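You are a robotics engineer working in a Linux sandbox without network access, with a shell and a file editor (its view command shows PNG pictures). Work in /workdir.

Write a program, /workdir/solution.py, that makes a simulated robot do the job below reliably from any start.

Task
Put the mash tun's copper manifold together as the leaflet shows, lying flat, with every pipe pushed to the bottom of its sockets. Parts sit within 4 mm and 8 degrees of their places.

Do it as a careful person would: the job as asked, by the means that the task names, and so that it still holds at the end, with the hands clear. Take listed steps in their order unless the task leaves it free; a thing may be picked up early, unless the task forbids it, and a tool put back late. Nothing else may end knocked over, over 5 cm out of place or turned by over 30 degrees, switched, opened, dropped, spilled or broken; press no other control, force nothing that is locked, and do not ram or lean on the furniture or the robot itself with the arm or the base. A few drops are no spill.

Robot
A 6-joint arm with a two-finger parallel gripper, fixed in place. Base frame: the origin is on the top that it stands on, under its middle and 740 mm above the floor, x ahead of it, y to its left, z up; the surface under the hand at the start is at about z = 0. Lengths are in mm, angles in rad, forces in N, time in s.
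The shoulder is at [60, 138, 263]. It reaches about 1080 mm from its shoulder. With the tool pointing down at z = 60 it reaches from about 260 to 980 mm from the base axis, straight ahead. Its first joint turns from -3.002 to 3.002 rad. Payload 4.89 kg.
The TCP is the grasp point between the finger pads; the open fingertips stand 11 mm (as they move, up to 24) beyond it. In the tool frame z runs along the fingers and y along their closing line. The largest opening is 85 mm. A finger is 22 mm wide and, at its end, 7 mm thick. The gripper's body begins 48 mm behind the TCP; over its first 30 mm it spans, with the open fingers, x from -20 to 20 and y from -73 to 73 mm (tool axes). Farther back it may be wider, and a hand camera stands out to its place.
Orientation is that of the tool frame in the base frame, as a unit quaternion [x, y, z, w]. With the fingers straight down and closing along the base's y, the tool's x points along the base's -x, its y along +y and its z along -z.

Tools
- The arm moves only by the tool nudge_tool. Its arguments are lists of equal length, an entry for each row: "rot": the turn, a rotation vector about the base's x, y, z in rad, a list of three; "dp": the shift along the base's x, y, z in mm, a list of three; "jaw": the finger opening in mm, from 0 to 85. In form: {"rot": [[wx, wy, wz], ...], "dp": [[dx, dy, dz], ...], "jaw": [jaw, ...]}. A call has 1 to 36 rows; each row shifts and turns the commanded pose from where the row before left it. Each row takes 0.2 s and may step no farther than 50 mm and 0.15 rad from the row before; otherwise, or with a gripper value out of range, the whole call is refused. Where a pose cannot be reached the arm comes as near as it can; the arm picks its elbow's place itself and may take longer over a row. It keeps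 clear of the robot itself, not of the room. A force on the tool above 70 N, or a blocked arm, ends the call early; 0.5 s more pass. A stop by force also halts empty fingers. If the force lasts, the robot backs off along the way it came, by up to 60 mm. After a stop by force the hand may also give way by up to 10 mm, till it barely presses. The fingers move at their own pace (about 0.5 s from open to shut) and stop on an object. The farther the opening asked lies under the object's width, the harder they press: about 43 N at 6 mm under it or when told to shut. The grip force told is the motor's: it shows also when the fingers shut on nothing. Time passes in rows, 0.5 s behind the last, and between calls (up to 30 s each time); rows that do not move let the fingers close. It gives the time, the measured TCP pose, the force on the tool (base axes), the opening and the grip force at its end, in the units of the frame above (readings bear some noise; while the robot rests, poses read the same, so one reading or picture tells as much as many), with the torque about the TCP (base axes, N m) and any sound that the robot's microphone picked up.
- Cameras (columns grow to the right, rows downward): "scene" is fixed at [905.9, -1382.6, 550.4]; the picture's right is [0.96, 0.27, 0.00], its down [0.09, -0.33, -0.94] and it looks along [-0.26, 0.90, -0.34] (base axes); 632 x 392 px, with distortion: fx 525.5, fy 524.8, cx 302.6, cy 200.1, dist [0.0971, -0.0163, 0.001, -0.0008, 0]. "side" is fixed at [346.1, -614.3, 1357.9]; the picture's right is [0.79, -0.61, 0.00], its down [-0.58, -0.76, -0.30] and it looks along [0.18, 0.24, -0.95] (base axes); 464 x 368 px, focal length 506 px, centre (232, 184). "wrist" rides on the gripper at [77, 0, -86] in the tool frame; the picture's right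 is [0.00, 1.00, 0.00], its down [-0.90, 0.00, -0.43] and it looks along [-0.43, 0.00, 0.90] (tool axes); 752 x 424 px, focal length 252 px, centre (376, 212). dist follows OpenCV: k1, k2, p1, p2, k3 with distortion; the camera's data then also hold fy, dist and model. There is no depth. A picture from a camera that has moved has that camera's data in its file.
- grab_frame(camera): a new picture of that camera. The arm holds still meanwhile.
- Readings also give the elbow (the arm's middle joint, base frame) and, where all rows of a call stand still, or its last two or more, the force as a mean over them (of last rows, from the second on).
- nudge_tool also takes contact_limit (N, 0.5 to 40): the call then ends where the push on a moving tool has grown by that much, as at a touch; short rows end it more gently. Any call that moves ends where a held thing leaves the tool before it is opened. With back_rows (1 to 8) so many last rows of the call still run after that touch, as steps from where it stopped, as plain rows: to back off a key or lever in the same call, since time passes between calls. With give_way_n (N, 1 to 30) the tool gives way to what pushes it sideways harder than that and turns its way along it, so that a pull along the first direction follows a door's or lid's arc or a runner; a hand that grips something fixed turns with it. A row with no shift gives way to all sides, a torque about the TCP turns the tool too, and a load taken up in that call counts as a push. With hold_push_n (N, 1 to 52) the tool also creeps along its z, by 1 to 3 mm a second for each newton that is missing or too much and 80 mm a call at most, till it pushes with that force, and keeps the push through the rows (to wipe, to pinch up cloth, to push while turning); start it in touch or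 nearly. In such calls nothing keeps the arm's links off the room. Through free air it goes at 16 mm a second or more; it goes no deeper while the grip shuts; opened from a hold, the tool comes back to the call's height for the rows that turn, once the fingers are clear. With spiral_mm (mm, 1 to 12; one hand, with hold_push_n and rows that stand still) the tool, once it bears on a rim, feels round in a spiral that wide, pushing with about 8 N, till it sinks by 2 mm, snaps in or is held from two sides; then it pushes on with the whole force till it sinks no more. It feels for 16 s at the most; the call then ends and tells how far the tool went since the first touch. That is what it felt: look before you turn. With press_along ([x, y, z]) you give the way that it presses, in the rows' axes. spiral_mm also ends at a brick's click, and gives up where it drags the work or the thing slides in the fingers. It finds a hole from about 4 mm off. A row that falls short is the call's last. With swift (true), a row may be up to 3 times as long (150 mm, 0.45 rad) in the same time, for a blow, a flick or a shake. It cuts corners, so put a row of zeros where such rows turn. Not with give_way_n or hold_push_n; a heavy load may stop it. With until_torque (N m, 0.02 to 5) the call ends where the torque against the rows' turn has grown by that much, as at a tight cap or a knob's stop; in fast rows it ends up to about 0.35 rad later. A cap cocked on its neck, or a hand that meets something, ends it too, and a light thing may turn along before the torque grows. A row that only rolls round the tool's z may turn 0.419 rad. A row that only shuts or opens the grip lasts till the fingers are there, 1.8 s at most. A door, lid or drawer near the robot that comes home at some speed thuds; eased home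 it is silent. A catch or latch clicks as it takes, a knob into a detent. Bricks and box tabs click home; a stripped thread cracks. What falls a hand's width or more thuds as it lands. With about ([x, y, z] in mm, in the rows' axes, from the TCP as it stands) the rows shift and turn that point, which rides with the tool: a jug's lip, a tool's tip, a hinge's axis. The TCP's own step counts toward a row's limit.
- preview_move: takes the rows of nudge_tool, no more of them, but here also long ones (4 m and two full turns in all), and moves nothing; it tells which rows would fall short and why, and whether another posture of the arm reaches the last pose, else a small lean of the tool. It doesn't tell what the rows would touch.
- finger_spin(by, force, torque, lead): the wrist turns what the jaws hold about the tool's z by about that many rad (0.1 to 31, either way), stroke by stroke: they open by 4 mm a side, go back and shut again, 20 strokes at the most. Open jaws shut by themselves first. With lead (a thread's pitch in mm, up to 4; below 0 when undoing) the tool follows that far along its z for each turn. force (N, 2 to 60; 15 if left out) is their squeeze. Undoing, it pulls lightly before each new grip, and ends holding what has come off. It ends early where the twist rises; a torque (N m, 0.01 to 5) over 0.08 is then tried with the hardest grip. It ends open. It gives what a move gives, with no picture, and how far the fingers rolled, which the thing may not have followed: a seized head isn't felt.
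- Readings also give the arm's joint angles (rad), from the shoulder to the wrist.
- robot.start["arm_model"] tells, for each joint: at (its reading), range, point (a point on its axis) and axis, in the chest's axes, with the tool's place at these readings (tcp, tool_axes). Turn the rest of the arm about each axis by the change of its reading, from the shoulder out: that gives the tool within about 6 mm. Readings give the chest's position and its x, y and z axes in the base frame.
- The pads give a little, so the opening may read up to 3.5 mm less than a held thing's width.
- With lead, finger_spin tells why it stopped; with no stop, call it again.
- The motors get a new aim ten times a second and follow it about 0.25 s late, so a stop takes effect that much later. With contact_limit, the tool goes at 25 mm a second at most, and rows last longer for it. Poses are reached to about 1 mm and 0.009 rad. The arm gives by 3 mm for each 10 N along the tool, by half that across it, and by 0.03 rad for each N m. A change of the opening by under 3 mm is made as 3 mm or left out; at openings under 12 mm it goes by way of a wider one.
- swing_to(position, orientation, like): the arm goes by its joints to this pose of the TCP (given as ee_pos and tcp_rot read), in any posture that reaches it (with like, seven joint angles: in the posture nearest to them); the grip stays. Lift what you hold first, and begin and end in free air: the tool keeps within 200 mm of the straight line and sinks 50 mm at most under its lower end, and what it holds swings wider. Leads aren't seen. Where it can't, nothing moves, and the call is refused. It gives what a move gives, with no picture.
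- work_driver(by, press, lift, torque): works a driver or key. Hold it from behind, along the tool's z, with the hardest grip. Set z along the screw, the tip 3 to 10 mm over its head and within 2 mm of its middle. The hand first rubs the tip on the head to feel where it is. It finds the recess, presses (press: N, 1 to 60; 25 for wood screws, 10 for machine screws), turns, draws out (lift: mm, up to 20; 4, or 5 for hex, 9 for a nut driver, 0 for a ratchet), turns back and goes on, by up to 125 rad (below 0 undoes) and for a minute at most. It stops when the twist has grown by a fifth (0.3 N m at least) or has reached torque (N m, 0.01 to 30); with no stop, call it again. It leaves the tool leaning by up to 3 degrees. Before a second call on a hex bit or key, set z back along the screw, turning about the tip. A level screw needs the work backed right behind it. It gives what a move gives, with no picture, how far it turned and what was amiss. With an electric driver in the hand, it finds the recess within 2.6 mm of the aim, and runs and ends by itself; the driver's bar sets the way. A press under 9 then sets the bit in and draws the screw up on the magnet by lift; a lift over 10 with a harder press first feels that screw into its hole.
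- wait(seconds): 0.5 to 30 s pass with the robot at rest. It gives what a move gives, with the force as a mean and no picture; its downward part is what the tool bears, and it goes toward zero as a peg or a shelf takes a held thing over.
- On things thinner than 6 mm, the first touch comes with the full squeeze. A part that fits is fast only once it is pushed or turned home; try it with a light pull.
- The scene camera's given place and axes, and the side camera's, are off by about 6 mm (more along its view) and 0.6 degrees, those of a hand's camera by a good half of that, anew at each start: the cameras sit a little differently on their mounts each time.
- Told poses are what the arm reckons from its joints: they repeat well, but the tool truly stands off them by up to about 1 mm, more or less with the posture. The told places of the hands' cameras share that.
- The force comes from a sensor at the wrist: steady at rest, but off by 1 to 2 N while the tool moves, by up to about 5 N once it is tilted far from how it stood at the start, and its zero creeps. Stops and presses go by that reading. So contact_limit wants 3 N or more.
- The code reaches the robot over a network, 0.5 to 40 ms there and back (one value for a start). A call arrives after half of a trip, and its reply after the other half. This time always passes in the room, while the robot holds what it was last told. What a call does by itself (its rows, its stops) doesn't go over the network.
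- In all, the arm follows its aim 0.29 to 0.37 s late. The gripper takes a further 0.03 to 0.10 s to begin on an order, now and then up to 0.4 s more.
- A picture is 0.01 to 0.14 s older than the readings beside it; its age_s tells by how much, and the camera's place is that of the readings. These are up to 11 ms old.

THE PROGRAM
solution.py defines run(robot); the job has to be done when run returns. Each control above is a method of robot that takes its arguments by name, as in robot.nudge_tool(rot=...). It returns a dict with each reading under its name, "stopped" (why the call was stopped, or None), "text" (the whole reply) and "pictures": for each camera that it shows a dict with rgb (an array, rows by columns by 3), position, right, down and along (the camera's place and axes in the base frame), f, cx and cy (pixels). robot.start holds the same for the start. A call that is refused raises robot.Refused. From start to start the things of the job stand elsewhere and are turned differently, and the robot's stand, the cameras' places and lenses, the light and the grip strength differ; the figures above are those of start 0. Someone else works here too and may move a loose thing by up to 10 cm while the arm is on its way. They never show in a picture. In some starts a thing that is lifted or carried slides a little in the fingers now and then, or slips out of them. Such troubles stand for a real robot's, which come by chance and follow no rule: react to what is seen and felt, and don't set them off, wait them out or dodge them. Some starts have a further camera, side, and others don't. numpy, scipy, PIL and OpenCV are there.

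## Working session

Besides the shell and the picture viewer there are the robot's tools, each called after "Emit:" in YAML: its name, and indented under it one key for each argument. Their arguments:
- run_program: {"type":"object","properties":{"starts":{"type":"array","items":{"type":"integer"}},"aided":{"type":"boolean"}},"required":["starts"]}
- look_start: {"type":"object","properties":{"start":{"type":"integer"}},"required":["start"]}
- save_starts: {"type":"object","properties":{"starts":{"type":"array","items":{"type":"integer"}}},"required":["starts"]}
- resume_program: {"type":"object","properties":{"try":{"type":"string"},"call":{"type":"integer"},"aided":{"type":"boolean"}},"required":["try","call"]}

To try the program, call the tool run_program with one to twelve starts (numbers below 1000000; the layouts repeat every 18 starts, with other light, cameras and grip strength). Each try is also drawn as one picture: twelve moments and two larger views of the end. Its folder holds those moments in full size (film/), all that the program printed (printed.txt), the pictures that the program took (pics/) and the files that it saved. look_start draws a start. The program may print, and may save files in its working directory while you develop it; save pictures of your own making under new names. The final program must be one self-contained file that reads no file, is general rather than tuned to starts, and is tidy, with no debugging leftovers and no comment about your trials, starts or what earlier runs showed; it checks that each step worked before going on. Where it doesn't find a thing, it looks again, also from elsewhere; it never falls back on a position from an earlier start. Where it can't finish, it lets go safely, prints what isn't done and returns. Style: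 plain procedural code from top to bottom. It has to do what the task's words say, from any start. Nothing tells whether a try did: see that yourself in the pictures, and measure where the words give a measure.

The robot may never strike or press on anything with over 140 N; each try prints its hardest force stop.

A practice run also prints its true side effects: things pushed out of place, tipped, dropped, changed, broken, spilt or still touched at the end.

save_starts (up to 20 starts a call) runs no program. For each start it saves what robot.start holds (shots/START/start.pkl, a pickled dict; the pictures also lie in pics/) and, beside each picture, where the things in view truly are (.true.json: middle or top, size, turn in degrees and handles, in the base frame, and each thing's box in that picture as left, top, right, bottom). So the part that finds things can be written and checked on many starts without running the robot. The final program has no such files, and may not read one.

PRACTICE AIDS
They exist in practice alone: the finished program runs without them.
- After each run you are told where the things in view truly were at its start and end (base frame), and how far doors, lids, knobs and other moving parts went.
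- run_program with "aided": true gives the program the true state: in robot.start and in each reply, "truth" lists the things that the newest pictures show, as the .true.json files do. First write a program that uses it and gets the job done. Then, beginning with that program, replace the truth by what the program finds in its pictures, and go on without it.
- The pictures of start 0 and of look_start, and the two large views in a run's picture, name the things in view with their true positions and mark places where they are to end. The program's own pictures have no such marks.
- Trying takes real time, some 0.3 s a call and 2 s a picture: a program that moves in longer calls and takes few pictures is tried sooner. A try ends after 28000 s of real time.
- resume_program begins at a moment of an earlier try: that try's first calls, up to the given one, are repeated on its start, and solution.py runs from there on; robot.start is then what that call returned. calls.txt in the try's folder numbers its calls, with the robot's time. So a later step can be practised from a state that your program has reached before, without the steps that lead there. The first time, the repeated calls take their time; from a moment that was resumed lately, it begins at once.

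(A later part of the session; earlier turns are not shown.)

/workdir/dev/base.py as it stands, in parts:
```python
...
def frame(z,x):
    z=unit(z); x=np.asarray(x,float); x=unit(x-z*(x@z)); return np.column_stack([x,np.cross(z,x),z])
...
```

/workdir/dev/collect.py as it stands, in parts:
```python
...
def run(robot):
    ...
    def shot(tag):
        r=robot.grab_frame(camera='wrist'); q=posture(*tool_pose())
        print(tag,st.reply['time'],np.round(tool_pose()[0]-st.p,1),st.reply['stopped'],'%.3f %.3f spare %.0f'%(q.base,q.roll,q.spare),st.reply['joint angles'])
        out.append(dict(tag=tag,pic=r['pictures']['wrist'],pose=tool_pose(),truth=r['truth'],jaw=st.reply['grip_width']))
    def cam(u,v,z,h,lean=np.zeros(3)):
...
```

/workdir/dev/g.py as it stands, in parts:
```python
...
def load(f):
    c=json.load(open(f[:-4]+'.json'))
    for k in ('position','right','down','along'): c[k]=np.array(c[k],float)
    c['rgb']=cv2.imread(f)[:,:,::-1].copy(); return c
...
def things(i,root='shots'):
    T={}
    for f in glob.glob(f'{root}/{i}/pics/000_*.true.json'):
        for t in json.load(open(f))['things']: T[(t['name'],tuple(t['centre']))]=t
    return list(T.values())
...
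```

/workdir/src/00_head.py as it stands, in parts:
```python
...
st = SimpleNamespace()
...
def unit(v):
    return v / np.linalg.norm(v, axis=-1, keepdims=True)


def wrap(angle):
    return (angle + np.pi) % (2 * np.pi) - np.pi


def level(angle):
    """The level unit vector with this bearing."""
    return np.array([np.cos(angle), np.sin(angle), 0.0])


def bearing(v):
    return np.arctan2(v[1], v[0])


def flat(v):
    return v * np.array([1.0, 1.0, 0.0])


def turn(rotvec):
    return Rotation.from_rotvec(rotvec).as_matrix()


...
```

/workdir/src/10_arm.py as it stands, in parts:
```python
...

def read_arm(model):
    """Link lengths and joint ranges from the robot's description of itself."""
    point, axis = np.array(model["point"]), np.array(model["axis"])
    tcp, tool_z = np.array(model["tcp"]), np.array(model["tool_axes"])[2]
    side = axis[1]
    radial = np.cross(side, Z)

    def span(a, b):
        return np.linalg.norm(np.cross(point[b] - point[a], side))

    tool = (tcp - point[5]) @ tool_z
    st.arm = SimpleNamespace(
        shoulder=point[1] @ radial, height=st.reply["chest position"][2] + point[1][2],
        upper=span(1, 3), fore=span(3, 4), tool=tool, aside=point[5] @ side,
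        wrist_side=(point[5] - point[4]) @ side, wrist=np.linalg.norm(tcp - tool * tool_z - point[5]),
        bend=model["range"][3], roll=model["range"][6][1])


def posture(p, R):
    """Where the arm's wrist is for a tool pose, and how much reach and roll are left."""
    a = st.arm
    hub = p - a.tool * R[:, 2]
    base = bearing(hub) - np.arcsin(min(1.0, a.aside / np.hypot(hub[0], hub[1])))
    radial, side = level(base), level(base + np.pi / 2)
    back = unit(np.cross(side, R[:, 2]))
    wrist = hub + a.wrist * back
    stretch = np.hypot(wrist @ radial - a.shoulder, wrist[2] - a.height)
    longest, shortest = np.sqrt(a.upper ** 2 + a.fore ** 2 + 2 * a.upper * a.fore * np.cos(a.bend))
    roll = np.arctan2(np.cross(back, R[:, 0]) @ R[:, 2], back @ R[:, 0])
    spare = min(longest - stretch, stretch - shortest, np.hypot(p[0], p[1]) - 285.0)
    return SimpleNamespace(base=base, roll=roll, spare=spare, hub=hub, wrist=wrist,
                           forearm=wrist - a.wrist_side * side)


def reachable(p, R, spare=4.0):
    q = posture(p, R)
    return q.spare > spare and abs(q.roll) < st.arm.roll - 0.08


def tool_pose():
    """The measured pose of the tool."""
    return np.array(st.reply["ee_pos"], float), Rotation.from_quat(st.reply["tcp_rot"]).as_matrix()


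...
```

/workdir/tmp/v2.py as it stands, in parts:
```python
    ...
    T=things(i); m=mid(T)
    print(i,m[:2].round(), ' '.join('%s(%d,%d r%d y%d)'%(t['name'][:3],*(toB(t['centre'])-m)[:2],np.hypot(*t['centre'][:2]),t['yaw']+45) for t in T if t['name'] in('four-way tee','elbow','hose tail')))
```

```bash
cd /workdir; python3 - <<'E'
import re
s=open('src/10_arm.py').read()
a=s.index('def read_arm'); b=s.index('def reachable')
s=s[:a]+'''def read_arm(model):
    """Link lengths and joint ranges from the robot's description of itself."""
    point = np.array(model["point"]) + st.reply["chest position"]
    tcp = np.array(model["tcp"]) + st.reply["chest position"]
    side, tool_z = np.array(model["axis"][1]), np.array(model["tool_axes"][2])

    def span(a, b):
        return np.linalg.norm(np.cross(point[b] - point[a], side))

    tool = (tcp - point[5]) @ tool_z
    st.arm = SimpleNamespace(
        shoulder=point[0], upper=span(1, 3), fore=span(3, 4), tool=tool,
        aside=(point[5] - point[0]) @ side, wrist_side=(point[5] - point[4]) @ side,
        wrist=np.linalg.norm(tcp - tool * tool_z - point[5]),
        bend=model["range"][3], roll=model["range"][6][1])


def posture(p, R):
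    """Where the arm's wrist is for a tool pose, and how much reach and roll are left."""
    a = st.arm
    hub = p - a.tool * R[:, 2]
    out = flat(hub - a.shoulder)
    base = bearing(out) - np.arcsin(min(1.0, a.aside / np.linalg.norm(out)))
    side = level(base + np.pi / 2)
    back = unit(np.cross(side, R[:, 2]))
    wrist = hub + a.wrist * back
    stretch = np.linalg.norm(np.cross(wrist - a.shoulder, side))
    longest, shortest = np.sqrt(a.upper ** 2 + a.fore ** 2 + 2 * a.upper * a.fore * np.cos(a.bend))
    roll = np.arctan2(np.cross(back, R[:, 0]) @ R[:, 2], back @ R[:, 0])
    spare = min(longest - stretch, stretch - shortest, np.hypot(p[0], p[1]) - 300.0)
    return SimpleNamespace(base=base, roll=roll, spare=spare,
                           joints=np.array([hub, wrist, wrist - a.wrist_side * side]))


'''+s[b:]
open('src/10_arm.py','w').write(s)
E
cat > src/20_shapes.py <<'E'
# ---------------------------------------------------------------- shapes

ARM, SOCKET, PITCH = 30.0, 17.0, 86.0      # a fitting's arm, a socket's depth, prong to prong
PIPE_R, FITTING_R, BOARD = 11.0, 13.0, 6.0
LENGTH = {"short pipe": 60.0, "drilled pipe": 160.0, "riser": 105.0, "stop end": 20.0, "hose tail": 52.0}
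FACETS = unit(np.array([d for d in np.ndindex(5, 5, 5) if np.gcd.reduce(np.array(d) - 2) == 1]) - 2.0)


def solid(points):
    """A convex solid: its points, and how far it reaches along each of FACETS."""
    points = np.reshape(points, (-1, 3)).astype(float)
    return SimpleNamespace(points=points, reach=(points @ FACETS.T).max(0))


def rod(a, b, radius, sides=48):
    axis = unit(b - a)
    across = unit(np.cross(axis, [1.0, 2.0, 3.0]))
    ring = turn(np.outer(np.arange(sides) * 2 * np.pi / sides, axis)) @ (radius * across)
    return np.array([a + ring, b + ring])


def ball(radius):
    return np.array([rod(np.zeros(3), Z, radius * np.cos(a))[0] + Z * radius * np.sin(a)
                     for a in np.linspace(-1.5, 1.5, 23)])


def loft(low, high, grid=(2, 2, 2)):
    """Points filling the space between two level rectangles (x0, x1, y0, y1, z)."""
    points = []
    for x0, x1, y0, y1, z in np.linspace(low, high, grid[2]):
        points += [(x, y, z) for x in np.linspace(x0, x1, grid[0]) for y in np.linspace(y0, y1, grid[1])]
    return np.array(points)


def box(x0, x1, y0, y1, z0, z1, grid=(2, 2, 2)):
    return loft((x0, x1, y0, y1, z0), (x0, x1, y0, y1, z1), grid)


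# Pipes, stop ends and the hose tail lie along their own x, which points out of the socket.
# The tee's run is along its x and the elbow has an arm there; both have another along -y.
SHAPES = {kind: [solid(points) for points in solids] for kind, solids in {
    "tee": [rod(-ARM * X, ARM * X, FITTING_R), rod(0 * X, -ARM * Y, FITTING_R), rod(0 * X, ARM * Z, FITTING_R)],
    "elbow": [rod(0 * X, ARM * X, FITTING_R), rod(0 * X, -ARM * Y, FITTING_R), ball(FITTING_R)],
    "short pipe": [rod(-30 * X, 30 * X, PIPE_R)],
    "drilled pipe": [rod(-80 * X, 80 * X, PIPE_R)],
    "riser": [rod(-52.5 * X, 52.5 * X, PIPE_R)],
    "stop end": [rod(-10 * X, 10 * X, FITTING_R)],
    "hose tail": [rod(0 * X, 26 * X, FITTING_R), rod(-26 * X, 0 * X, 6.3)],
    "long board": [box(-76, 76, -149, 80, 0, BOARD)],
    "small board": [box(-85.5, 85.5, -49, 49, 0, BOARD)],
    "block": [box(-22, 22, -22, 22, 0, 22)],
    "leaflet": [loft((-210, 210, 0, 200, 0), (-210, 210, 133, 136, 266), (9, 2, 9))],
}.items()}
UPRIGHT = turn(np.pi / 2 * Y)              # x points down


def thing(kind, p, R=np.eye(3)):
    return SimpleNamespace(kind=kind, p=np.array(p, float), R=np.array(R, float))


def fingertip(opening):
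    """How far the fingertips stand beyond the TCP."""
    return np.interp(opening, [22, 26, 43, 60, 85], [24.0, 23.8, 22.2, 18.9, 11.0])


def hand_pieces(opening):
    """The hand as convex clouds of points, in the tool's frame."""
    y, tip = opening / 2, fingertip(opening)
    finger = [loft((-11, 11, y, y + 7, tip), (-11, 11, y, y + 14, tip - 10), (4, 2, 3)),
              loft((-11, 11, y, y + 14, tip - 15), (-11, 11, y, y + 15, tip - 38), (4, 2, 4)),
              loft((-14, 14, y + 1, y + 25, tip - 39), (-19, 19, 5, 72, -75), (3, 4, 5))]
    body = [box(-20, 20, -40, 40, -50, -75, (3, 6, 2)), box(-20, 20, -72, 72, -75, -100, (3, 9, 2)),
            box(38, 100, -15, 15, -125, -76, (5, 3, 4)), box(-56, -32, -17, 17, -120, -80, (2, 3, 3))]
    column = np.vstack([rod(-z * Z, -(z + 17) * Z, 41.0, 16) for z in range(100, 300, 34)]).reshape(-1, 3)
    return finger + [piece * [1, -1, 1] for piece in finger] + body + [column]


E
cat > src/30_vision.py <<'E'
# ---------------------------------------------------------------- pictures

def develop(picture):
    """A wrist picture with its colours split into what tells copper, brass, wood and paper."""
    rgb = picture["rgb"].astype(np.float32)
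    if picture.get("dist") is not None:
        f, fy = picture["f"], picture.get("fy", picture["f"])
        lens = np.array([[f, 0, picture["cx"]], [0, fy, picture["cy"]], [0, 0, 1]], float)
        plain = np.array([[f, 0, picture["cx"]], [0, f, picture["cy"]], [0, 0, 1]], float)
        rgb = cv2.undistort(rgb, lens, np.array(picture["dist"], float), None, plain)
    sample = rgb[::4, ::4].reshape(-1, 3)
    grey = sample[(np.ptp(sample, axis=1) < 0.3 * sample.max(1)) & (sample.max(1) > 45)]
    bench = np.median(grey / grey.mean(1, keepdims=True), axis=0) * np.median(grey.mean(1))
    r, g, b = cv2.split(cv2.GaussianBlur(rgb * (100 / bench).astype(np.float32), (0, 0), 0.6))
    light = (r + g + b) / 3
    warm, red = r - b, r - 1.45 * g + 0.45 * b
    copper = (red > 0.13 * light + 2) & (warm > 0.25 * light)
    yellow = (warm > 0.25 * light + 4) & ~copper
    glare = (rgb.max(2) > 240) & ~copper
    view = SimpleNamespace(
        p=np.array(picture["position"], float), f=picture["f"],
        R=np.column_stack([picture["right"], picture["down"], picture["along"]]),
        centre=np.array([picture["cx"], picture["cy"]]) - 0.5, shape=light.shape,
        edges={"copper": red, "brass": 0.6 * warm, "wood": 0.5 * warm, "paper": 0.4 * np.minimum(r, b)},
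        stuff={"copper": np.where(glare, 0, 2.0 * copper - 1), "wood": np.where(copper | glare, 0, 2.0 * yellow - 1),
               "brass": np.where(glare, 0, 2.0 * (yellow & (warm > 0.55 * light)) - 1),
               "paper": 2.0 * ((np.minimum(r, b) > 150) & (warm < 0.25 * light)) - 1},
        tool=tool_pose(), opening=st.reply["grip_width"])
    mask_hand(view)
    return view


def mask_hand(view):
    view.hand = np.zeros(view.shape, np.uint8)
    for piece in hand_pieces(view.opening)[:8]:
        paint(view.hand, project(view, view.tool[0] + piece @ view.tool[1].T))
    view.hand = grow(view.hand, 3 if st.mount.any() else 12)


def look():
    return develop(st.robot.grab_frame(camera="wrist")["pictures"]["wrist"])


def camera(view, mount=None):
    """The camera's place and axes, set right by what is known of its mount."""
    mount = st.mount if mount is None else mount
    return view.p + view.R @ mount[:3], view.R @ turn(mount[3:])


def project(view, points, mount=None):
    p, R = camera(view, mount)
    seen = (points - p) @ R
    return view.f * seen[..., :2] / np.maximum(seen[..., 2:], 4.0) + view.centre


def on_level(view, pixel, z):
    """The point at height z that a pixel shows."""
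    p, R = camera(view)
    ray = R @ np.append((pixel - view.centre) / view.f, 1.0)
    return p + ray * (z - p[2]) / min(ray[2], -1e-3)


def sample(image, pixels, outside=0.0, smooth=False):
    grid = pixels.reshape(-1, 2)[:, ::-1].T
    return ndimage.map_coordinates(image, grid, order=int(smooth), cval=outside).reshape(pixels.shape[:-1])


def paint(mask, pixels):
    corners = np.round(cv2.convexHull(np.clip(pixels, -2e4, 2e4).astype(np.float32)) * 16).astype(np.int32)
    cv2.fillConvexPoly(mask, corners, 1, shift=4)


def grow(mask, pixels):
    return cv2.dilate(mask, cv2.getStructuringElement(cv2.MORPH_ELLIPSE, (2 * pixels + 1,) * 2))


def silhouette(view, things, shape=None, corner=(0, 0)):
    mask = np.zeros(shape or view.shape, np.uint8)
    for t in things:
        for s in SHAPES[t.kind]:
            paint(mask, project(view, t.p + s.points @ t.R.T) - corner)
    return mask


def material(kind):
    return {"hose tail": "brass", "leaflet": "paper", "long board": "wood", "small board": "wood",
            "block": "wood"}.get(kind, "copper")


def hidden(view, kind, ignore=()):
    """Where the hand or a known thing would be mistaken for a thing of this kind, or hide it."""
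    others = [t for t in st.things if not any(t is i for i in ignore)
              and (material(kind), material(t.kind)) != ("copper", "wood")]
    return view.hand | silhouette(view, others)


def outline(view, t, covered):
    """The free stretches of a thing's outline: points in its frame, pixels and outward normals."""
    points, normals = [], []
    for s in SHAPES[t.kind]:
        pixels = project(view, t.p + s.points @ t.R.T)
        ring = cv2.convexHull(pixels.astype(np.float32), returnPoints=False)[:, 0]
        ring = np.append(ring, ring[0])
        sides = np.diff(pixels[ring], axis=0)
        way = np.append(0.0, np.cumsum(np.linalg.norm(sides, axis=1)))
        at = np.arange(0.1, way[-1], max(1.5, way[-1] / 500))
        k = np.searchsorted(way, at) - 1
        share = ((at - way[k]) / (way[k + 1] - way[k]))[:, None]
        points.append(s.points[ring[k]] * (1 - share) + s.points[ring[k + 1]] * share)
        normals.append(unit(sides[k])[:, ::-1] * [1, -1])
    points, normals = np.vstack(points), np.vstack(normals)
    pixels = project(view, t.p + points @ t.R.T)
    free = sample(silhouette(view, [t]), pixels + 2.2 * normals) == 0
    for offset in (-3.0, 0.0, 3.0):
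        free &= sample(covered, pixels + offset * normals, outside=1) == 0
    return points[free], pixels[free], normals[free]


def edge_offsets(image, pixels, normals, reach):
    """How far along each normal the picture's edge lies; nan where there is none."""
    steps = np.arange(-reach - 1.0, reach + 1.01, 0.5)
    profile = sample(image, pixels[:, None] + steps[:, None] * normals[:, None], np.nan, smooth=True)
    drop = np.nan_to_num(profile[:, :-2] - profile[:, 2:])
    liking = np.exp(-0.5 * (steps[2:-2] / reach) ** 2)
    k = np.argmax(drop[:, 1:-1] * liking, axis=1) + 1
    before, peak, after = (drop[np.arange(len(k)), k + i] for i in (-1, 0, 1))
    fine = 0.25 * (after - before) / np.maximum(2 * peak - before - after, 1e-3)
    return np.where((peak > 4.0) & (peak >= np.maximum(before, after)), steps[k + 1] + fine, np.nan)


def freedoms(shifts=(), turns=()):
    """The ways in which a fit may move a thing, each as long as is likely."""
    return np.array([np.append(v, np.zeros(3)) for v in shifts] + [np.append(np.zeros(3), v) for v in turns]).T


LYING = freedoms([10 * X, 10 * Y], [0.3 * Z])


def fit(views, t, free=LYING, reaches=(5, 4, 3, 2, 2), mount=False):
    """Move a thing, and the camera's mount if asked, until its outline lies on the pictures' edges.

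    Returns the share of the outline that the pictures bear out.
    """
    n = free.shape[1]
    p0, R0, mount0 = t.p, t.R, st.mount
    x = np.zeros(n + 1 + 6 * mount)

    def unpack(x):
        twist = free @ x[:n]
        change = x[n + 1:] * np.repeat([4.0, 0.007], 3) if mount else 0.0
        return p0 + twist[:3], turn(twist[3:]) @ R0, mount0 + change

    def misses(x, matches):
        p, R, m = unpack(x)
        return np.concatenate([((project(view, p + points @ R.T, m) - edge) * normals).sum(1) + 0.05 * x[n]
                               for view, points, edge, normals in matches])

    covers = [hidden(view, t.kind, [t]) for view in views]
    for reach in reaches:
        matches, total = [], 0
        for view, covered in zip(views, covers):
            points, pixels, normals = outline(view, t, covered)
            offsets = edge_offsets(view.edges[material(t.kind)], pixels, normals, reach)
            ok = np.isfinite(offsets)
            matches.append((view, points[ok], (pixels + offsets[:, None] * normals)[ok], normals[ok]))
            total += len(ok)
        if sum(len(m[1]) for m in matches) < 12:
            return 0.0
        miss = misses(x, matches)
        slope = np.column_stack([(misses(x + d, matches) - miss) / 1e-3 for d in 1e-3 * np.eye(len(x))])
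        change = np.zeros(len(x))
        for _ in range(5):
            weight = 1 / (1 + ((miss + slope @ change) / (0.25 * reach)) ** 2)
            change = -np.linalg.solve(slope.T * weight @ slope + np.eye(len(x)), slope.T * weight @ miss + x)
        x = x + change
        t.p, t.R, st.mount = unpack(x)
    t.miss = misses(x, matches)
    t.bias = 0.05 * x[n]
    return np.count_nonzero(np.abs(misses(x, matches)) < 1.0) / total


E
cat > dev/h.py <<'E'
# offline harness: loads the sources into this namespace
import glob,pickle,json,sys,time
for f in sorted(glob.glob('/workdir/src/*.py')): exec(compile(open(f).read(),f,'exec'))
np.set_printoptions(precision=2,suppress=True,linewidth=200)
U=level(-np.pi/4); V=level(np.pi/4)
def toB(p): p=np.asarray(p,float); return np.array([p@U,p@V,p[2]])
def setpose(p,R,jaw):
    st.reply=dict(st.reply,ee_pos=p,tcp_rot=Rotation.from_matrix(R).as_quat(),grip_width=jaw)
def loadset(s):
    D=pickle.load(open(f'/workdir/runs/011_start{s}/set.pkl','rb'))
    st.reply=D['start']; read_arm(st.reply['arm_model']); st.mount=np.zeros(6); st.things=[]
    views=[]
    for x in D['shots']:
        setpose(*x['pose'],x['jaw']); v=develop(x['pic']); v.tag=x['tag']; v.rgb=x['pic']['rgb']; views.append(v)
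    T={}
    for x in D['shots']:
        for t in x['truth']: T[(t['name'],tuple(t['centre']))]=t
    for t in D['truth']: T[(t['name'],tuple(t['centre']))]=t
    return views,list(T.values())
def loadpic(f):
    c=json.load(open(f[:-4]+'.json')); c['rgb']=cv2.imread(f)[:,:,::-1].copy()
    Rc=np.column_stack([c['right'],c['down'],c['along']])
    a=np.radians(25.5); M=np.array([[0,1,0],[-np.cos(a),0,-np.sin(a)],[-np.sin(a),0,np.cos(a)]]).T
    R=Rc@M.T; p=np.array(c['position'])-R@np.array([77,0,-86.])
    return c,p,R
NAMES={'four-way tee':'tee','riser pipe':'riser'}
def true_things(T):
    out=[]
    for t in T:
        k=NAMES.get(t['name'],t['name']); c=np.array(t['centre'],float); R=turn(Z*np.radians(t['yaw']))
        if k=='tee': out.append(thing(k,flat(c)+Z*13+R@Y*8.5,R))
        elif k=='elbow': out.append(thing(k,c+R@np.array([-8.5,8.5,0]),R))
        elif k in('riser','hose tail'): out.append(thing(k,c,UPRIGHT))
        elif k in SHAPES: out.append(thing(k,c,R@turn(Z*np.pi/2)))
    return out
def draw(v,things,s=1,hand=True,crop=None):
    im=cv2.resize(v.rgb[:,:,::-1].copy(),None,fx=s,fy=s,interpolation=cv2.INTER_CUBIC)
    for t in things:
        pts,px,n=outline(v,t,hidden(v,t.kind,[t]))
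        for q in px: cv2.circle(im,tuple(np.round((q+0.5)*s-0.5).astype(int).tolist()),0,(0,255,0),-1)
    if hand:
        cs,_=cv2.findContours(cv2.resize(v.hand,None,fx=s,fy=s),cv2.RETR_LIST,cv2.CHAIN_APPROX_NONE); cv2.drawContours(im,cs,-1,(255,0,255),1)
    if crop: im=im[crop[1]*s:crop[3]*s,crop[0]*s:crop[2]*s]
    return im
def sheet(ims,cols,out='/workdir/tmp/a.png',s=1.0):
    h=max(i.shape[0] for i in ims); w=max(i.shape[1] for i in ims)
    ims=[cv2.copyMakeBorder(i,0,h-i.shape[0],0,w-i.shape[1],0) for i in ims]
    while len(ims)%cols: ims.append(np.zeros_like(ims[0]))
    im=np.vstack([np.hstack(ims[r:r+cols]) for r in range(0,len(ims),cols)])
    cv2.imwrite(out,cv2.resize(im,None,fx=s,fy=s,interpolation=cv2.INTER_AREA))
E
cat > tmp/t1.py <<'E'
exec(open('/workdir/dev/h.py').read())
for s in (1,4,9,11,13,16):
    views,T=loadset(s)
    tt=true_things(T); st.things=tt
    m=flat(np.mean([t.p for t in tt if t.kind=='drilled pipe'],0))
    b=thing('long board',m,turn(-np.pi/4*Z)); st.things.append(b)
    cal=[v for v in views if v.tag=='cal']
    t0=time.time()
    sup=fit(cal,b,reaches=(14,10,6,4,3,2,2),mount=True)
    print(s,'sup %.2f'%sup,st.mount[:3],np.degrees(st.mount[3:]),'board',toB(b.p-m),'%.2f'%(np.degrees(bearing(b.R[:,0]))+45),'rms %.2f bias %.2f'%(np.median(abs(b.miss))*1.48,b.bias),'%.1fs'%(time.time()-t0))
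    for v in views: mask_hand(v)
    for v in views:
        c=thing(b.kind,b.p,b.R); st.things[-1]=c
        sup=fit([v],c)
        if sup>0.3: print('    ',v.tag,'%.2f'%sup,toB(c.p-b.p)[:2],'%.2f'%(np.degrees(bearing(c.R[:,0]))+45),end=';')
    st.things[-1]=b
    print()
    if s==4: sheet([draw(v,st.things) for v in cal],2)
E
python3 tmp/t1.py
```

```text
1 sup 0.68 [-0.17 -1.16 -3.98] [-0.01 -0.22  0.33] board [1.37 1.08 0.  ] -0.20 rms 0.13 bias -0.05 0.0s
     out 0.74 [ 1.48 -0.12] -0.24;     cal 0.75 [-0.09 -0.04] -0.20;     cal 0.65 [0.07 0.02] -0.19;     cal 0.71 [0.02 0.05] -0.21;     cal 0.82 [-0.02  0.19] -0.19;     sur 0.79 [-2.06  1.5 ] -0.20;     sur 0.73 [-3.45  1.12] -0.28;     close 0.79 [-2.55  0.9 ] -0.21;     close 0.74 [-3.07  3.12] -0.33;
4 sup 0.76 [-4.02  0.17 -4.34] [ 0.22 -0.   -0.13] board [1.43 0.53 0.  ] 0.37 rms 0.16 bias -0.04 0.0s
     out 0.70 [-0.75  1.1 ] 0.30;     cal 0.72 [-0.06  0.08] 0.45;     cal 0.73 [ 0.04 -0.24] 0.32;     cal 0.75 [0.15 0.37] 0.19;     cal 0.85 [-0.05 -0.04] 0.39;     sur 0.72 [-3.35 -0.5 ] 0.25;     sur 0.75 [-3.48 -1.38] 0.33;     close 0.63 [-6.1   0.54] 0.40;     close 0.78 [-4.95 -0.57] 0.24;     close 0.49 [-5.27 -0.67] 0.29;
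9 sup 0.67 [ 4.    0.87 -3.26] [ 0.02 -0.98  0.45] board [2.57 1.22 0.  ] -0.86 rms 0.18 bias -0.01 0.0s
     out 0.81 [ 0.98 -3.58] -0.82;     cal 0.64 [-0.07  0.04] -0.68;     cal 0.67 [0.04 0.01] -0.92;     cal 0.75 [0.11 0.49] -0.90;     cal 0.77 [-0.1  -0.01] -0.84;     sur 0.77 [0.81 3.37] -0.99;     sur 0.63 [-2.22  5.66] -0.96;     close 0.75 [0.69 3.42] -0.72;     close 0.67 [-1.51  3.01] -0.85;     close 0.32 [-2.34  5.84] -0.92;
11 sup 0.74 [-3.19  1.04 -6.57] [ 0.03 -0.07 -0.08] board [0.67 1.43 0.  ] 0.06 rms 0.15 bias -0.03 0.0s
     out 0.81 [-0.08 -2.33] 0.10;     cal 0.76 [0.05 0.02] 0.04;     cal 0.70 [ 0.03 -0.17] 0.01;     cal 0.82 [0.08 1.71] -0.08;     cal 0.81 [-0.09  0.04] 0.13;     sur 0.65 [-1.89 -0.12] -0.09;     sur 0.66 [-2.17  0.24] -0.08;     close 0.68 [-2.72  2.06] 0.02;     close 0.52 [-0.2   1.88] 0.28;
13 sup 0.83 [ 2.3   3.95 -2.12] [-0.18 -0.14 -0.17] board [0.74 0.59 0.  ] 0.07 rms 0.10 bias -0.05 0.0s
     out 0.69 [ 2.38 -0.73] 0.25;     cal 0.80 [-0.05  0.04] 0.08;     cal 0.86 [0.09 0.01] 0.08;     cal 0.85 [0.02 1.12] 0.08;     cal 0.85 [-0.14  0.08] 0.12;     sur 0.74 [-2.28  1.23] 0.09;     sur 0.75 [-3.15  0.27] -0.00;     close 0.58 [-3.37  0.08] 0.22;     close 0.35 [-4.02  1.8 ] 0.23;     close 0.78 [-3.4  -0.02] 0.40;
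16 sup 0.80 [1.4  0.64 1.76] [ 0.05 -0.11  0.22] board [1.07 1.   0.  ] -0.39 rms 0.18 bias -0.09 0.0s
     out 0.64 [ 1.79 -2.22] -0.25;     cal 0.80 [-0.1  -0.02] -0.38;     cal 0.78 [ 0.05 -0.12] -0.34;     cal 0.85 [0.07 0.56] -0.38;     cal 0.86 [-0.01  0.17] -0.42;     sur 0.77 [-1.42  3.12] -0.41;     sur 0.65 [-3.22  2.82] -0.49;     close 0.71 [-2.53  1.32] -0.47;     close 0.83 [-3.1  2.5] -0.31;
```

View /workdir/tmp/a.png

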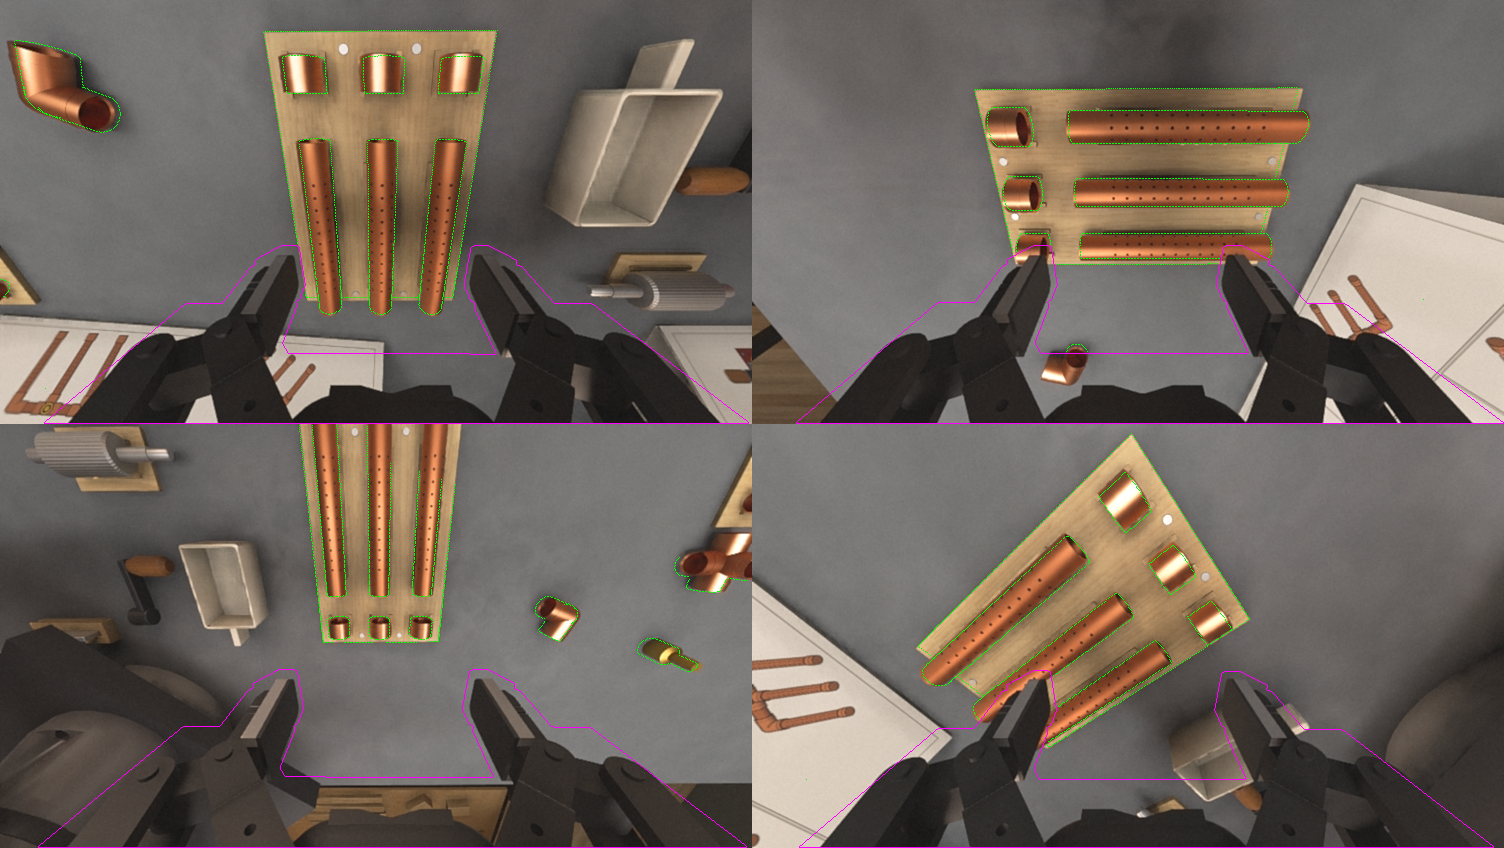

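```bash
cd /workdir; cat > tmp/t2.py <<'E'
exec(open('/workdir/dev/h.py').read())
for s in (1,4,9,11,13,16):
    views,T=loadset(s)
    tt=true_things(T); st.things=tt
    m=flat(np.mean([t.p for t in tt if t.kind=='drilled pipe'],0))
    sp=flat(np.mean([t.p for t in tt if t.kind=='short pipe'],0))
    b=thing('long board',m,turn(-np.pi/4*Z)); b2=thing('small board',sp+U*41,b.R); st.things+=[b,b2]
    dims=np.array([76,-149,70,85.5,49.]); yaw=np.array([-np.pi/4]*2)
    def setd(d):
        SHAPES['long board']=[solid(box(-d[0],d[0],d[1],d[2],0,6))]
        SHAPES['small board']=[solid(box(-d[3],d[3],-d[4],d[4],0,6))]
    x=np.concatenate([np.zeros(6),[0,0,0,0,0],dims,[0]])
    p1,p2=b.p.copy(),b2.p.copy()
    def apply(x):
        st.mount=x[:6]*[1,1,1,.01,.01,.01]; b.p=p1+U*x[6]; b.R=turn(Z*(-np.pi/4+x[7]*.01)); b2.p=p2+U*x[8]+V*x[9]; b2.R=turn(Z*(-np.pi/4+x[10]*.01)); setd(x[11:16])
    for reach in (14,10,6,4,3,2,2):
        apply(x); M=[]
        for v in views:
            for t in (b,b2):
                pts,px,n=outline(v,t,hidden(v,t.kind,[t]))
                if len(pts)<10: continue
                o=edge_offsets(v.edges['wood'],px,n,reach); ok=np.isfinite(o)
                P=SHAPES[t.kind][0].points; lo,hi=P.min(0),P.max(0)
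                M.append((v,t,((pts-lo)/(hi-lo))[ok],(px+o[:,None]*n)[ok],n[ok]))
        def res(x):
            apply(x); r=[]
            for v,t,w,e,n in M:
                P=SHAPES[t.kind][0].points; lo,hi=P.min(0),P.max(0)
                r.append(((project(v,t.p+(lo+w*(hi-lo))@t.R.T)-e)*n).sum(1)+x[16])
            return np.concatenate(r)
        x=least_squares(res,x,loss='cauchy',f_scale=reach*0.2,max_nfev=8).x
    r=res(x)
    print(s,'mount',x[:3],x[3:6]*.573,'b',x[6].round(2),(x[7]*.573).round(2),'b2',toB(b2.p-m)[:2],(x[10]*.573).round(2),'dims',x[11:16],'len',(x[13]-x[12]).round(2),'bias %.2f'%x[16],'mad %.2f'%(np.median(abs(r))*1.48))
E
python3 tmp/t2.py
```

```text
1 mount [-1.04 -1.43 -0.25] [ 0.05 -0.02  0.24] b 1.13 -0.0 b2 [445.92  38.08] 0.06 dims [  74.51 -146.17   70.15   84.43   49.56] len 216.32 bias 0.09 mad 0.17
4 mount [-3.   -0.03 -0.95] [ 0.27 -0.27  0.21] b 1.69 -0.07 b2 [446.81  37.83] -0.01 dims [  74.76 -146.74   82.13   84.79   49.81] len 228.87 bias 0.02 mad 0.17
9 mount [ 0.18 -0.7  -0.05] [-0.16 -0.06 -0.1 ] b 1.71 0.04 b2 [446.8   39.48] 0.08 dims [  74.98 -146.12   83.25   84.82   49.94] len 229.37 bias -0.05 mad 0.26
11 mount [-4.42  0.5  -2.92] [0.01 0.16 0.02] b 0.67 0.08 b2 [446.13  39.28] 0.02 dims [  74.73 -145.83   70.43   84.75   49.83] len 216.26 bias -0.02 mad 0.23
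13 mount [1.04 3.97 4.64] [0.03 0.08 0.04] b 0.6 0.01 b2 [444.33  38.39] 0.03 dims [  73.01 -144.69   79.66   81.22   48.38] len 224.35 bias 0.53 mad 0.30
16 mount [-0.31  0.26  4.9 ] [ 0.11  0.29 -0.01] b 0.68 0.04 b2 [445.72  38.43] 0.03 dims [  74.89 -146.65   82.96   84.93   49.89] len 229.6 bias -0.23 mad 0.24
```

```bash
cd /workdir; sed -i 's/"long board": \[box(-76, 76, -149, 80, 0, BOARD)\]/"long board": [box(-75, 75, -146.5, 83.5, 0, BOARD)]/; s/"small board": \[box(-85.5, 85.5, -49, 49, 0, BOARD)\]/"small board": [box(-85, 85, -50, 50, 0, BOARD)]/' src/20_shapes.py; python3 tmp/t1.py
```

```text
1 sup 0.78 [-0.92 -1.09 -1.47] [ 0.09 -0.05  0.28] board [ 1.21 -0.27  0.  ] -0.06 rms 0.12 bias 0.02 0.0s
     out 0.93 [0.02 0.04] -0.11;     cal 0.78 [ 0.06 -0.01] -0.08;     cal 0.76 [-0.06  0.1 ] -0.07;     cal 0.83 [-0.03 -0.24] 0.01;     cal 0.90 [-0.01 -0.01] -0.05;     sur 0.87 [-0.51 -0.06] -0.07;     sur 0.76 [-1.5  -0.06] -0.15;     close 0.86 [-0.74  0.21] -0.09;     close 0.74 [-0.36  1.42] -0.26;
4 sup 0.79 [-4.13  0.05 -1.87] [ 0.28  0.05 -0.28] board [ 1.2  -0.85  0.  ] 0.54 rms 0.17 bias 0.04 0.0s
     out 0.89 [-0.83  0.96] 0.48;     cal 0.79 [0.1  0.09] 0.61;     cal 0.84 [-0.05 -0.03] 0.47;     cal 0.81 [0.05 0.02] 0.43;     cal 0.91 [-0.02 -0.33] 0.55;     sur 0.86 [-1.42 -2.06] 0.42;     sur 0.75 [-0.63 -2.41] 0.45;     close 0.62 [-1.7  -4.03] 0.49;     close 0.76 [-2.49 -1.94] 0.38;     close 0.47 [-1.02 -2.98] 0.38;
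9 sup 0.69 [ 2.47  0.63 -0.67] [ 0.04 -0.73  0.71] board [2.74 0.03 0.  ] -0.91 rms 0.19 bias 0.03 0.0s
     out 0.77 [-1.02 -2.93] -1.01;     cal 0.70 [0.13 0.02] -0.80;     cal 0.64 [-0.12  0.08] -1.07;     cal 0.71 [ 0.07 -0.29] -0.93;     cal 0.79 [-0.04 -0.04] -0.94;     sur 0.82 [1.98 3.21] -1.06;     sur 0.62 [-1.57  6.1 ] -1.07;     close 0.73 [2.06 2.19] -0.92;     close 0.74 [0.23 2.81] -0.98;
11 sup 0.77 [-4.19  0.08 -3.95] [-0.15  0.1   0.07] board [0.78 0.28 0.  ] -0.01 rms 0.21 bias 0.03 0.0s
     out 0.74 [-0.04 -1.45] 0.00;     cal 0.85 [0.18 0.06] -0.00;     cal 0.87 [-0.03 -0.18] -0.07;     cal 0.82 [0.17 0.49] -0.11;     cal 0.85 [-0.11 -0.13] 0.07;     sur 0.74 [-0.51 -0.01] -0.07;     sur 0.66 [-0.7   1.12] -0.08;     close 0.68 [-0.97  0.6 ] -0.05;     close 0.51 [-0.76  1.21] 0.15;
13 sup 0.86 [0.94 3.99 0.83] [-0.11  0.01  0.36] board [ 1.2  -0.39  0.  ] -0.28 rms 0.15 bias -0.00 0.0s
     out 0.91 [ 0.06 -1.04] -0.25;     cal 0.89 [0.12 0.04] -0.29;     cal 0.90 [-0.01 -0.06] -0.33;     cal 0.86 [0.11 0.2 ] -0.27;     cal 0.96 [-0.06 -0.04] -0.27;     sur 0.77 [-0.54  1.84] -0.32;     sur 0.74 [-2.67  1.99] -0.35;     close 0.71 [-0.98  1.27] -0.15;     close 0.34 [-0.37  3.49] -0.29;     close 0.76 [-1.59  0.  ] -0.05;
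16 sup 0.88 [0.55 0.46 4.19] [0.09 0.05 0.23] board [ 1.01 -0.26  0.  ] -0.30 rms 0.09 bias 0.01 0.0s
     out 0.85 [ 0.89 -1.77] -0.26;     cal 0.91 [ 0.06 -0.01] -0.30;     cal 0.89 [-0.05 -0.03] -0.28;     cal 0.85 [ 0.08 -0.04] -0.32;     cal 0.94 [-0.01  0.02] -0.34;     sur 0.76 [0.08 1.95] -0.38;     sur 0.71 [-1.41  2.14] -0.38;     close 0.75 [-0.78  0.91] -0.38;     close 0.86 [-0.46  1.67] -0.25;     close 0.57 [-1.63  0.81] -0.24;
```

```bash
cd /workdir; cat > src/35_search.py <<'E'
def rests(kind):
    """The ways in which a thing can rest on the bench: its turn, its height, the yaws to try."""
    round_trip, half = np.radians(np.arange(0, 360, 10)), np.radians(np.arange(0, 180, 6))
    if kind in ("tee", "elbow"):
        return [(np.eye(3), FITTING_R, round_trip)]
    if kind not in LENGTH:
        return [(np.eye(3), 0.0, half)]
    lying = (np.eye(3), radius(kind), round_trip if kind == "hose tail" else half)
    return [lying] if kind == "drilled pipe" else [(UPRIGHT, LENGTH[kind] / 2, [0.0]), lying]


def stencil(view, t):
    """+1 on a thing's silhouette and -1 on a band round it, with the pixel of its corner."""
    pixels = project(view, t.p + np.vstack([s.points for s in SHAPES[t.kind]]) @ t.R.T)
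    band = int(np.clip(0.12 * np.ptp(pixels, axis=0).min(), 2, 8))
    corner = np.floor(pixels.min(0)).astype(int) - band - 1
    size = np.minimum(np.ceil(pixels.max(0)).astype(int) + band + 2 - corner, 900)
    inside = silhouette(view, [t], tuple(size[::-1]), corner)
    return 2.0 * inside.astype(np.float32) - grow(inside, band), corner


def cutout(image, corner, shape):
    shift = np.array([[1, 0, -corner[0]], [0, 1, -corner[1]]], np.float32)
    return cv2.warpAffine(image, shift, (int(shape[1]), int(shape[0])), flags=cv2.INTER_NEAREST)


def evidence(view, kind, ignore=()):
    """+1 where a picture shows a kind's material, -1 where it does not, 0 where it cannot tell."""
    return (view.stuff[material(kind)] * (hidden(view, kind, ignore) == 0)).astype(np.float32)


def agreement(views, t):
    """How well the pictures that show a thing's place agree with its being there, from -1 to 1."""
    marks = []
    for view in views:
        pattern, corner = stencil(view, t)
        seen = pattern * cutout(evidence(view, t.kind, [t]), corner, pattern.shape)
        marks.append(np.array([seen.sum(), np.abs(seen).sum()]) / max(np.count_nonzero(pattern), 1))
    good, shown = np.sum(marks, axis=0)
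    return good / max(shown, 0.6)


def search(view, kind, near=None, within=150.0):
    """Things of a kind that a picture may show on the bench, the likeliest first."""
    marks = evidence(view, kind)
    blobs = marks > 0 if material(kind) != "wood" else (view.stuff["wood"] >= 0) & (view.hand == 0)
    blobs = cv2.morphologyEx(blobs.astype(np.uint8), cv2.MORPH_CLOSE, np.ones((3, 3)))
    _, _, boxes, centres = cv2.connectedComponentsWithStats(blobs)
    found = []
    for (left, top, width, height, area), centre in zip(boxes[1:], centres[1:]):
        for R, z, yaws in rests(kind) if area > 25 else []:
            p = on_level(view, centre, z)
            if np.linalg.norm(p) > 1250 or (near is not None and np.linalg.norm(flat(p - near)) > within):
                continue
            if not 0.3 < area / np.count_nonzero(stencil(view, thing(kind, p, R))[0] > 0) < 4:
                continue
            best = (0.35, None)
            for yaw in yaws:
                t = thing(kind, p, turn(yaw * Z) @ R)
                pattern, corner = stencil(view, t)
                slack = np.array([width, height]) // 2 + 2
                window = cutout(marks, corner - slack, pattern.shape + 2 * slack[::-1])
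                _, score, _, at = cv2.minMaxLoc(cv2.matchTemplate(window, pattern, cv2.TM_CCORR))
                if score / np.count_nonzero(pattern) > best[0]:
                    t.p = on_level(view, centre + at - slack, z)
                    best = (score / np.count_nonzero(pattern), t)
            if best[1] is not None:
                found.append(best)
    return [t for _, t in sorted(found, key=lambda pair: -pair[0])]


def best_match(views, kind, near=None, within=150.0, least=0.7):
    """The thing of a kind that all these pictures agree on best, or None."""
    best = (least, None)
    for view in views:
        for t in search(view, kind, near, within)[:3]:
            fit([view], t)
            score = min(agreement([view], t), agreement(views, t) + 0.1)
            if score > best[0] and fit([view], t, reaches=(2,)) > 0.5:
                best = (score, t)
                t.score = score
    return best[1]


E
python3 - <<'E'
s=open('/workdir/src/20_shapes.py').read()
s=s.replace('''def fingertip(opening):''','''def radius(kind):
    return PIPE_R if kind in ("short pipe", "drilled pipe", "riser") else FITTING_R


def fingertip(opening):''')
open('/workdir/src/20_shapes.py','w').write(s)
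E
cat > src/40_room.py <<'E'
# ---------------------------------------------------------------- the bench

def on_board(board, u, v, z=0.0):
    return board.p + board.R @ [u, v, z]


def stocked(board):
    """What a board holds, where it has its places for them."""
    along = board.R @ turn(np.pi / 2 * Z)
    if board.kind == "long board":
        return [thing(kind, on_board(board, u, v, BOARD + radius(kind)), along)
                for kind, v in (("drilled pipe", 0), ("stop end", -122)) for u in (50, 0, -50)]
    return [thing("short pipe", on_board(board, -40, v, BOARD + PIPE_R), board.R) for v in (-25, 25)] + [
        thing("riser", on_board(board, 51, 24, BOARD + 52.5), UPRIGHT)]


def find_board(views, kind):
    """A board is told from other wood, and its ends from each other, by what it holds."""
    best = (0.45, None)
    for view in views:
        for board in search(view, kind)[:4]:
            fit([view], board, reaches=(8, 5, 3, 2))
            middle = SHAPES[kind][0].points.mean(0) * [1, 1, 0]
            for t in (board, thing(kind, board.p + 2 * board.R @ middle, board.R @ turn(np.pi * Z))):
                score = min(agreement([view], t), 0.3 + np.mean([agreement([view], s) for s in stocked(t)]))
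                if score > best[0]:
                    best = (score, t)
                    t.score = score
    return best[1]


def find_leaflets(views):
    """The leaflets that stand behind the boards, by the white of their lower edges and corners."""
    rise = unit(np.array([0, 133.0, 266.0]))
    border = [(u * X + 7 * rise, u * X - 7 * Y) for u in np.linspace(-200, 200, 9)]
    border += [(side * 203 * X + up * rise, side * 217 * X + up * rise) for side in (-1, 1) for up in (8, 20, 40, 70)]
    papers = [(view.stuff["paper"] * (view.hand == 0)).astype(np.float32) for view in views]

    def scores(places):
        R = st.board.R @ turn(np.outer(places[:, 2], Z))
        points = np.einsum("nij,kmj->nkmi", R, border) + (st.board.p + places[:, :2] @ st.board.R.T[:2])[:, None, None]
        seen = np.array([sample(paper, project(view, points)) for view, paper in zip(views, papers)])
        return (seen[..., 0] - seen[..., 1]).sum((0, 2)) / (np.abs(seen).sum((0, 2, 3)) + len(border))

    places = np.mgrid[-700:1100:10, 60:240:6, -0.15:0.16:0.03].reshape(3, -1).T
    marks, leaflets = scores(places), []
    while marks.max() > 0.3:
        close = places[np.argmax(marks)] + np.mgrid[-12:13:2, -8:9:2, -0.03:0.031:0.01].reshape(3, -1).T
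        fine = scores(close)
        u, v, yaw = close[fine > fine.max() - 0.02].mean(0)
        leaflets.append(thing("leaflet", on_board(st.board, u, v), st.board.R @ turn(yaw * Z)))
        leaflets[-1].score = fine.max()
        marks[np.abs(places[:, 0] - u) < 400] = 0
    return leaflets


E
cat > tmp/t3.py <<'E'
exec(open('/workdir/dev/h.py').read())
def f(t): return '%s %s %.0f'%(t.kind,toB(t.p-m),np.degrees(bearing(t.R[:,0]))+45)
ims=[]
for s in (1,4,9,11,13,16):
    views,T=loadset(s); tt=true_things(T)
    m=flat(np.mean([t.p for t in tt if t.kind=='drilled pipe'],0))
    t0=time.time()
    b=find_board(views[:1],'long board'); print(s,f(b),'%.2f'%b.score,'%.1fs'%(time.time()-t0))
    st.board=b; st.things=[b]+stocked(b)
    use=[v for v in views if v.tag!='close']
    sup=fit(use,b,reaches=(14,10,6,4,3,2,2),mount=True); st.things=[b]+stocked(b)
    for v in views: mask_hand(v)
    print('  sup %.2f'%sup,st.mount[:3],np.degrees(st.mount[3:]),f(b),'%.2f'%(np.degrees(bearing(b.R[:,0]))+45))
    sur=[v for v in views if v.tag in('sur','out')]
    L=find_leaflets(sur); st.things+=L; print('  ',[f(l)+' %.2f'%l.score for l in L],'%.1fs'%(time.time()-t0))
    b2=find_board(sur,'small board'); print('  ',f(b2),'%.2f'%b2.score,'%.1fs'%(time.time()-t0))
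    st.things+=[b2,thing('block',on_board(b2,51,24),b2.R)]+stocked(b2)
    for k in ('tee','elbow','elbow','hose tail'):
        t=best_match(sur,k)
        if t is None: print('   NONE',k); continue
        st.things.append(t); q=min([x for x in tt if x.kind==k],key=lambda x:np.linalg.norm(x.p-t.p))
        print('  ',f(t),'%.2f'%t.score,'err',toB(t.p-q.p),'%.1f'%np.degrees(wrap(bearing(t.R[:,0])-bearing(q.R[:,0]))),'%.1fs'%(time.time()-t0))
    for k in ('tee','elbow','hose tail'):
        t=best_match(sur,k,least=0.3)
        if t: print('      next best',f(t),'%.2f'%t.score)
    ims.append(draw(sur[2],st.things))
sheet(ims,2)
E
python3 tmp/t3.py
```

```text
1 long board [2.06 2.67 0.  ] 0 0.96 0.2s
  sup 0.77 [-0.39 -1.37 -1.25] [ 0.06 -0.15  0.18] long board [ 1.11 -0.32  0.  ] -0 -0.02
   ['leaflet [-509.86  118.84    0.  ] 0 0.47', 'leaflet [239.15 151.6    0.  ] 3 0.51'] 0.9s
   small board [446.73  38.05   0.  ] 0 0.99 1.4s
   tee [143.99 -77.41  13.  ] 186 0.91 err [1.06 0.79 0.  ] -0.7 1.8s
   elbow [575.98 -74.78  13.  ] -105 0.91 err [ 1.53 -0.42  0.  ] -0.3 2.2s
   elbow [487.6  218.41  13.  ] 18 0.88 err [ 0.83 -0.64  0.  ] -0.6 2.5s
   NONE hose tail
      next best hose tail [ 239.43 -167.62   26.  ] 42 0.66
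4 long board [-0.8   5.54  0.  ] 0 0.95 0.2s
  sup 0.74 [-2.52 -0.07 -1.92] [ 0.24 -0.33 -0.05] long board [ 1.46 -0.75  0.  ] 0 0.14
   ['leaflet [828.44 138.64   0.  ] -0 0.53', 'leaflet [206.09 144.76   0.  ] -5 0.53'] 0.8s
   small board [447.83  38.55   0.  ] 0 0.98 1.4s
   tee [380.15 -48.64  13.  ] -87 0.92 err [ 1.84 -1.71  0.  ] -0.4 1.9s
   elbow [ 228.33 -109.76   13.  ] -111 0.91 err [ 0.97 -1.51  0.  ] 0.3 2.5s
   elbow [616.44  70.45  13.  ] 191 0.90 err [3.31 1.51 0.  ] 0.3 3.0s
   NONE hose tail
      next best hose tail [ 370.61 -164.98   26.  ] 44 0.49
9 long board [0.34 1.06 0.  ] -0 0.94 0.2s
  sup 0.64 [ 1.22 -0.06 -0.69] [-0.06 -0.27 -0.23] long board [1.65 0.01 0.  ] 0 0.05
   ['leaflet [223.54 118.22   0.  ] 1 0.63', 'leaflet [-659.79  114.38    0.  ] 7 0.45', 'leaflet [819.52 135.78   0.  ] 2 0.44'] 0.8s
   small board [446.57  38.57   0.  ] 0 0.97 1.4s
   tee [  74.58 -179.06   13.  ] -65 0.92 err [ 1.41 -0.35  0.  ] -0.9 1.8s
   elbow [125.25 -85.14  13.  ] 162 0.88 err [1.42 1.32 0.  ] 0.9 2.3s
   elbow [500.69 188.87  13.  ] 63 0.85 err [ 2.06 -1.27  0.  ] 4.3 2.7s
   NONE hose tail
      next best hose tail [327.2  -30.38  26.  ] 47 0.67
11 long board [-1.96  1.54  0.  ] 0 0.91 0.2s
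  sup 0.73 [-4.17 -0.17 -3.89] [-0.19  0.14 -0.15] long board [0.54 0.22 0.  ] 0 0.20
   ['leaflet [-668.02  158.89    0.  ] -6 0.42'] 0.7s
   small board [446.38  40.82   0.  ] 0 0.95 1.4s
   tee [ 124.97 -178.43   13.  ] -5 0.91 err [ 2.05 -0.47  0.  ] -0.7 2.0s
   elbow [ 499.8  -116.85   13.  ] 138 0.89 err [2.29 2.41 0.  ] 1.0 2.9s
   elbow [546.91  48.55  13.  ] 59 0.89 err [2.08 0.31 0.  ] 0.4 3.6s
   NONE hose tail
      next best elbow [-522.45  406.6    13.  ] 77 0.54
      next best hose tail [ 257.9  -160.45   26.  ] 44 0.58
13 long board [-1.23 -5.27  0.  ] 0 0.94 0.2s
  sup 0.77 [0.6  3.9  1.04] [-0.09  0.15  0.06] long board [ 0.87 -0.42  0.  ] 0 0.04
   ['leaflet [-657.24  146.61    0.  ] -5 0.55', 'leaflet [110.77 136.66   0.  ] -1 0.39', 'leaflet [547.36 144.98   0.  ] 5 0.35'] 0.8s
   small board [445.94  39.14   0.  ] 0 0.96 1.5s
   tee [211.86 -33.29  13.  ] 0 0.94 err [0.82 0.64 0.  ] -0.6 2.0s
   elbow [ 347.42 -153.93   13.  ] -62 0.92 err [ 0.49 -0.67  0.  ] -0.4 2.4s
   elbow [215.8  19.6  13. ] 166 0.92 err [-0.16  0.21  0.  ] -0.1 2.9s
   NONE hose tail
16 long board [ 3.4 -4.5  0. ] -0 0.97 0.1s
  sup 0.78 [0.04 0.29 4.44] [ 0.1   0.24 -0.08] long board [ 0.65 -0.31  0.  ] 0 0.05
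   ['leaflet [282.52 139.95   0.  ] 6 0.55', 'leaflet [827.53 133.46   0.  ] -2 0.48'] 0.7s
   small board [446.    38.37   0.  ] 0 0.98 1.2s
   tee [137.91 -52.88  13.  ] -86 0.93 err [0.26 0.26 0.  ] -0.2 1.8s
   elbow [568.24  69.79  13.  ] -63 0.95 err [-0.22  0.37  0.  ] 0.4 2.4s
   elbow [244.1  -75.51  13.  ] 8 0.93 err [ 0.67 -0.18  0.  ] 0.6 2.9s
   NONE hose tail
      next best hose tail [156.43  17.19  26.  ] 45 0.63
```

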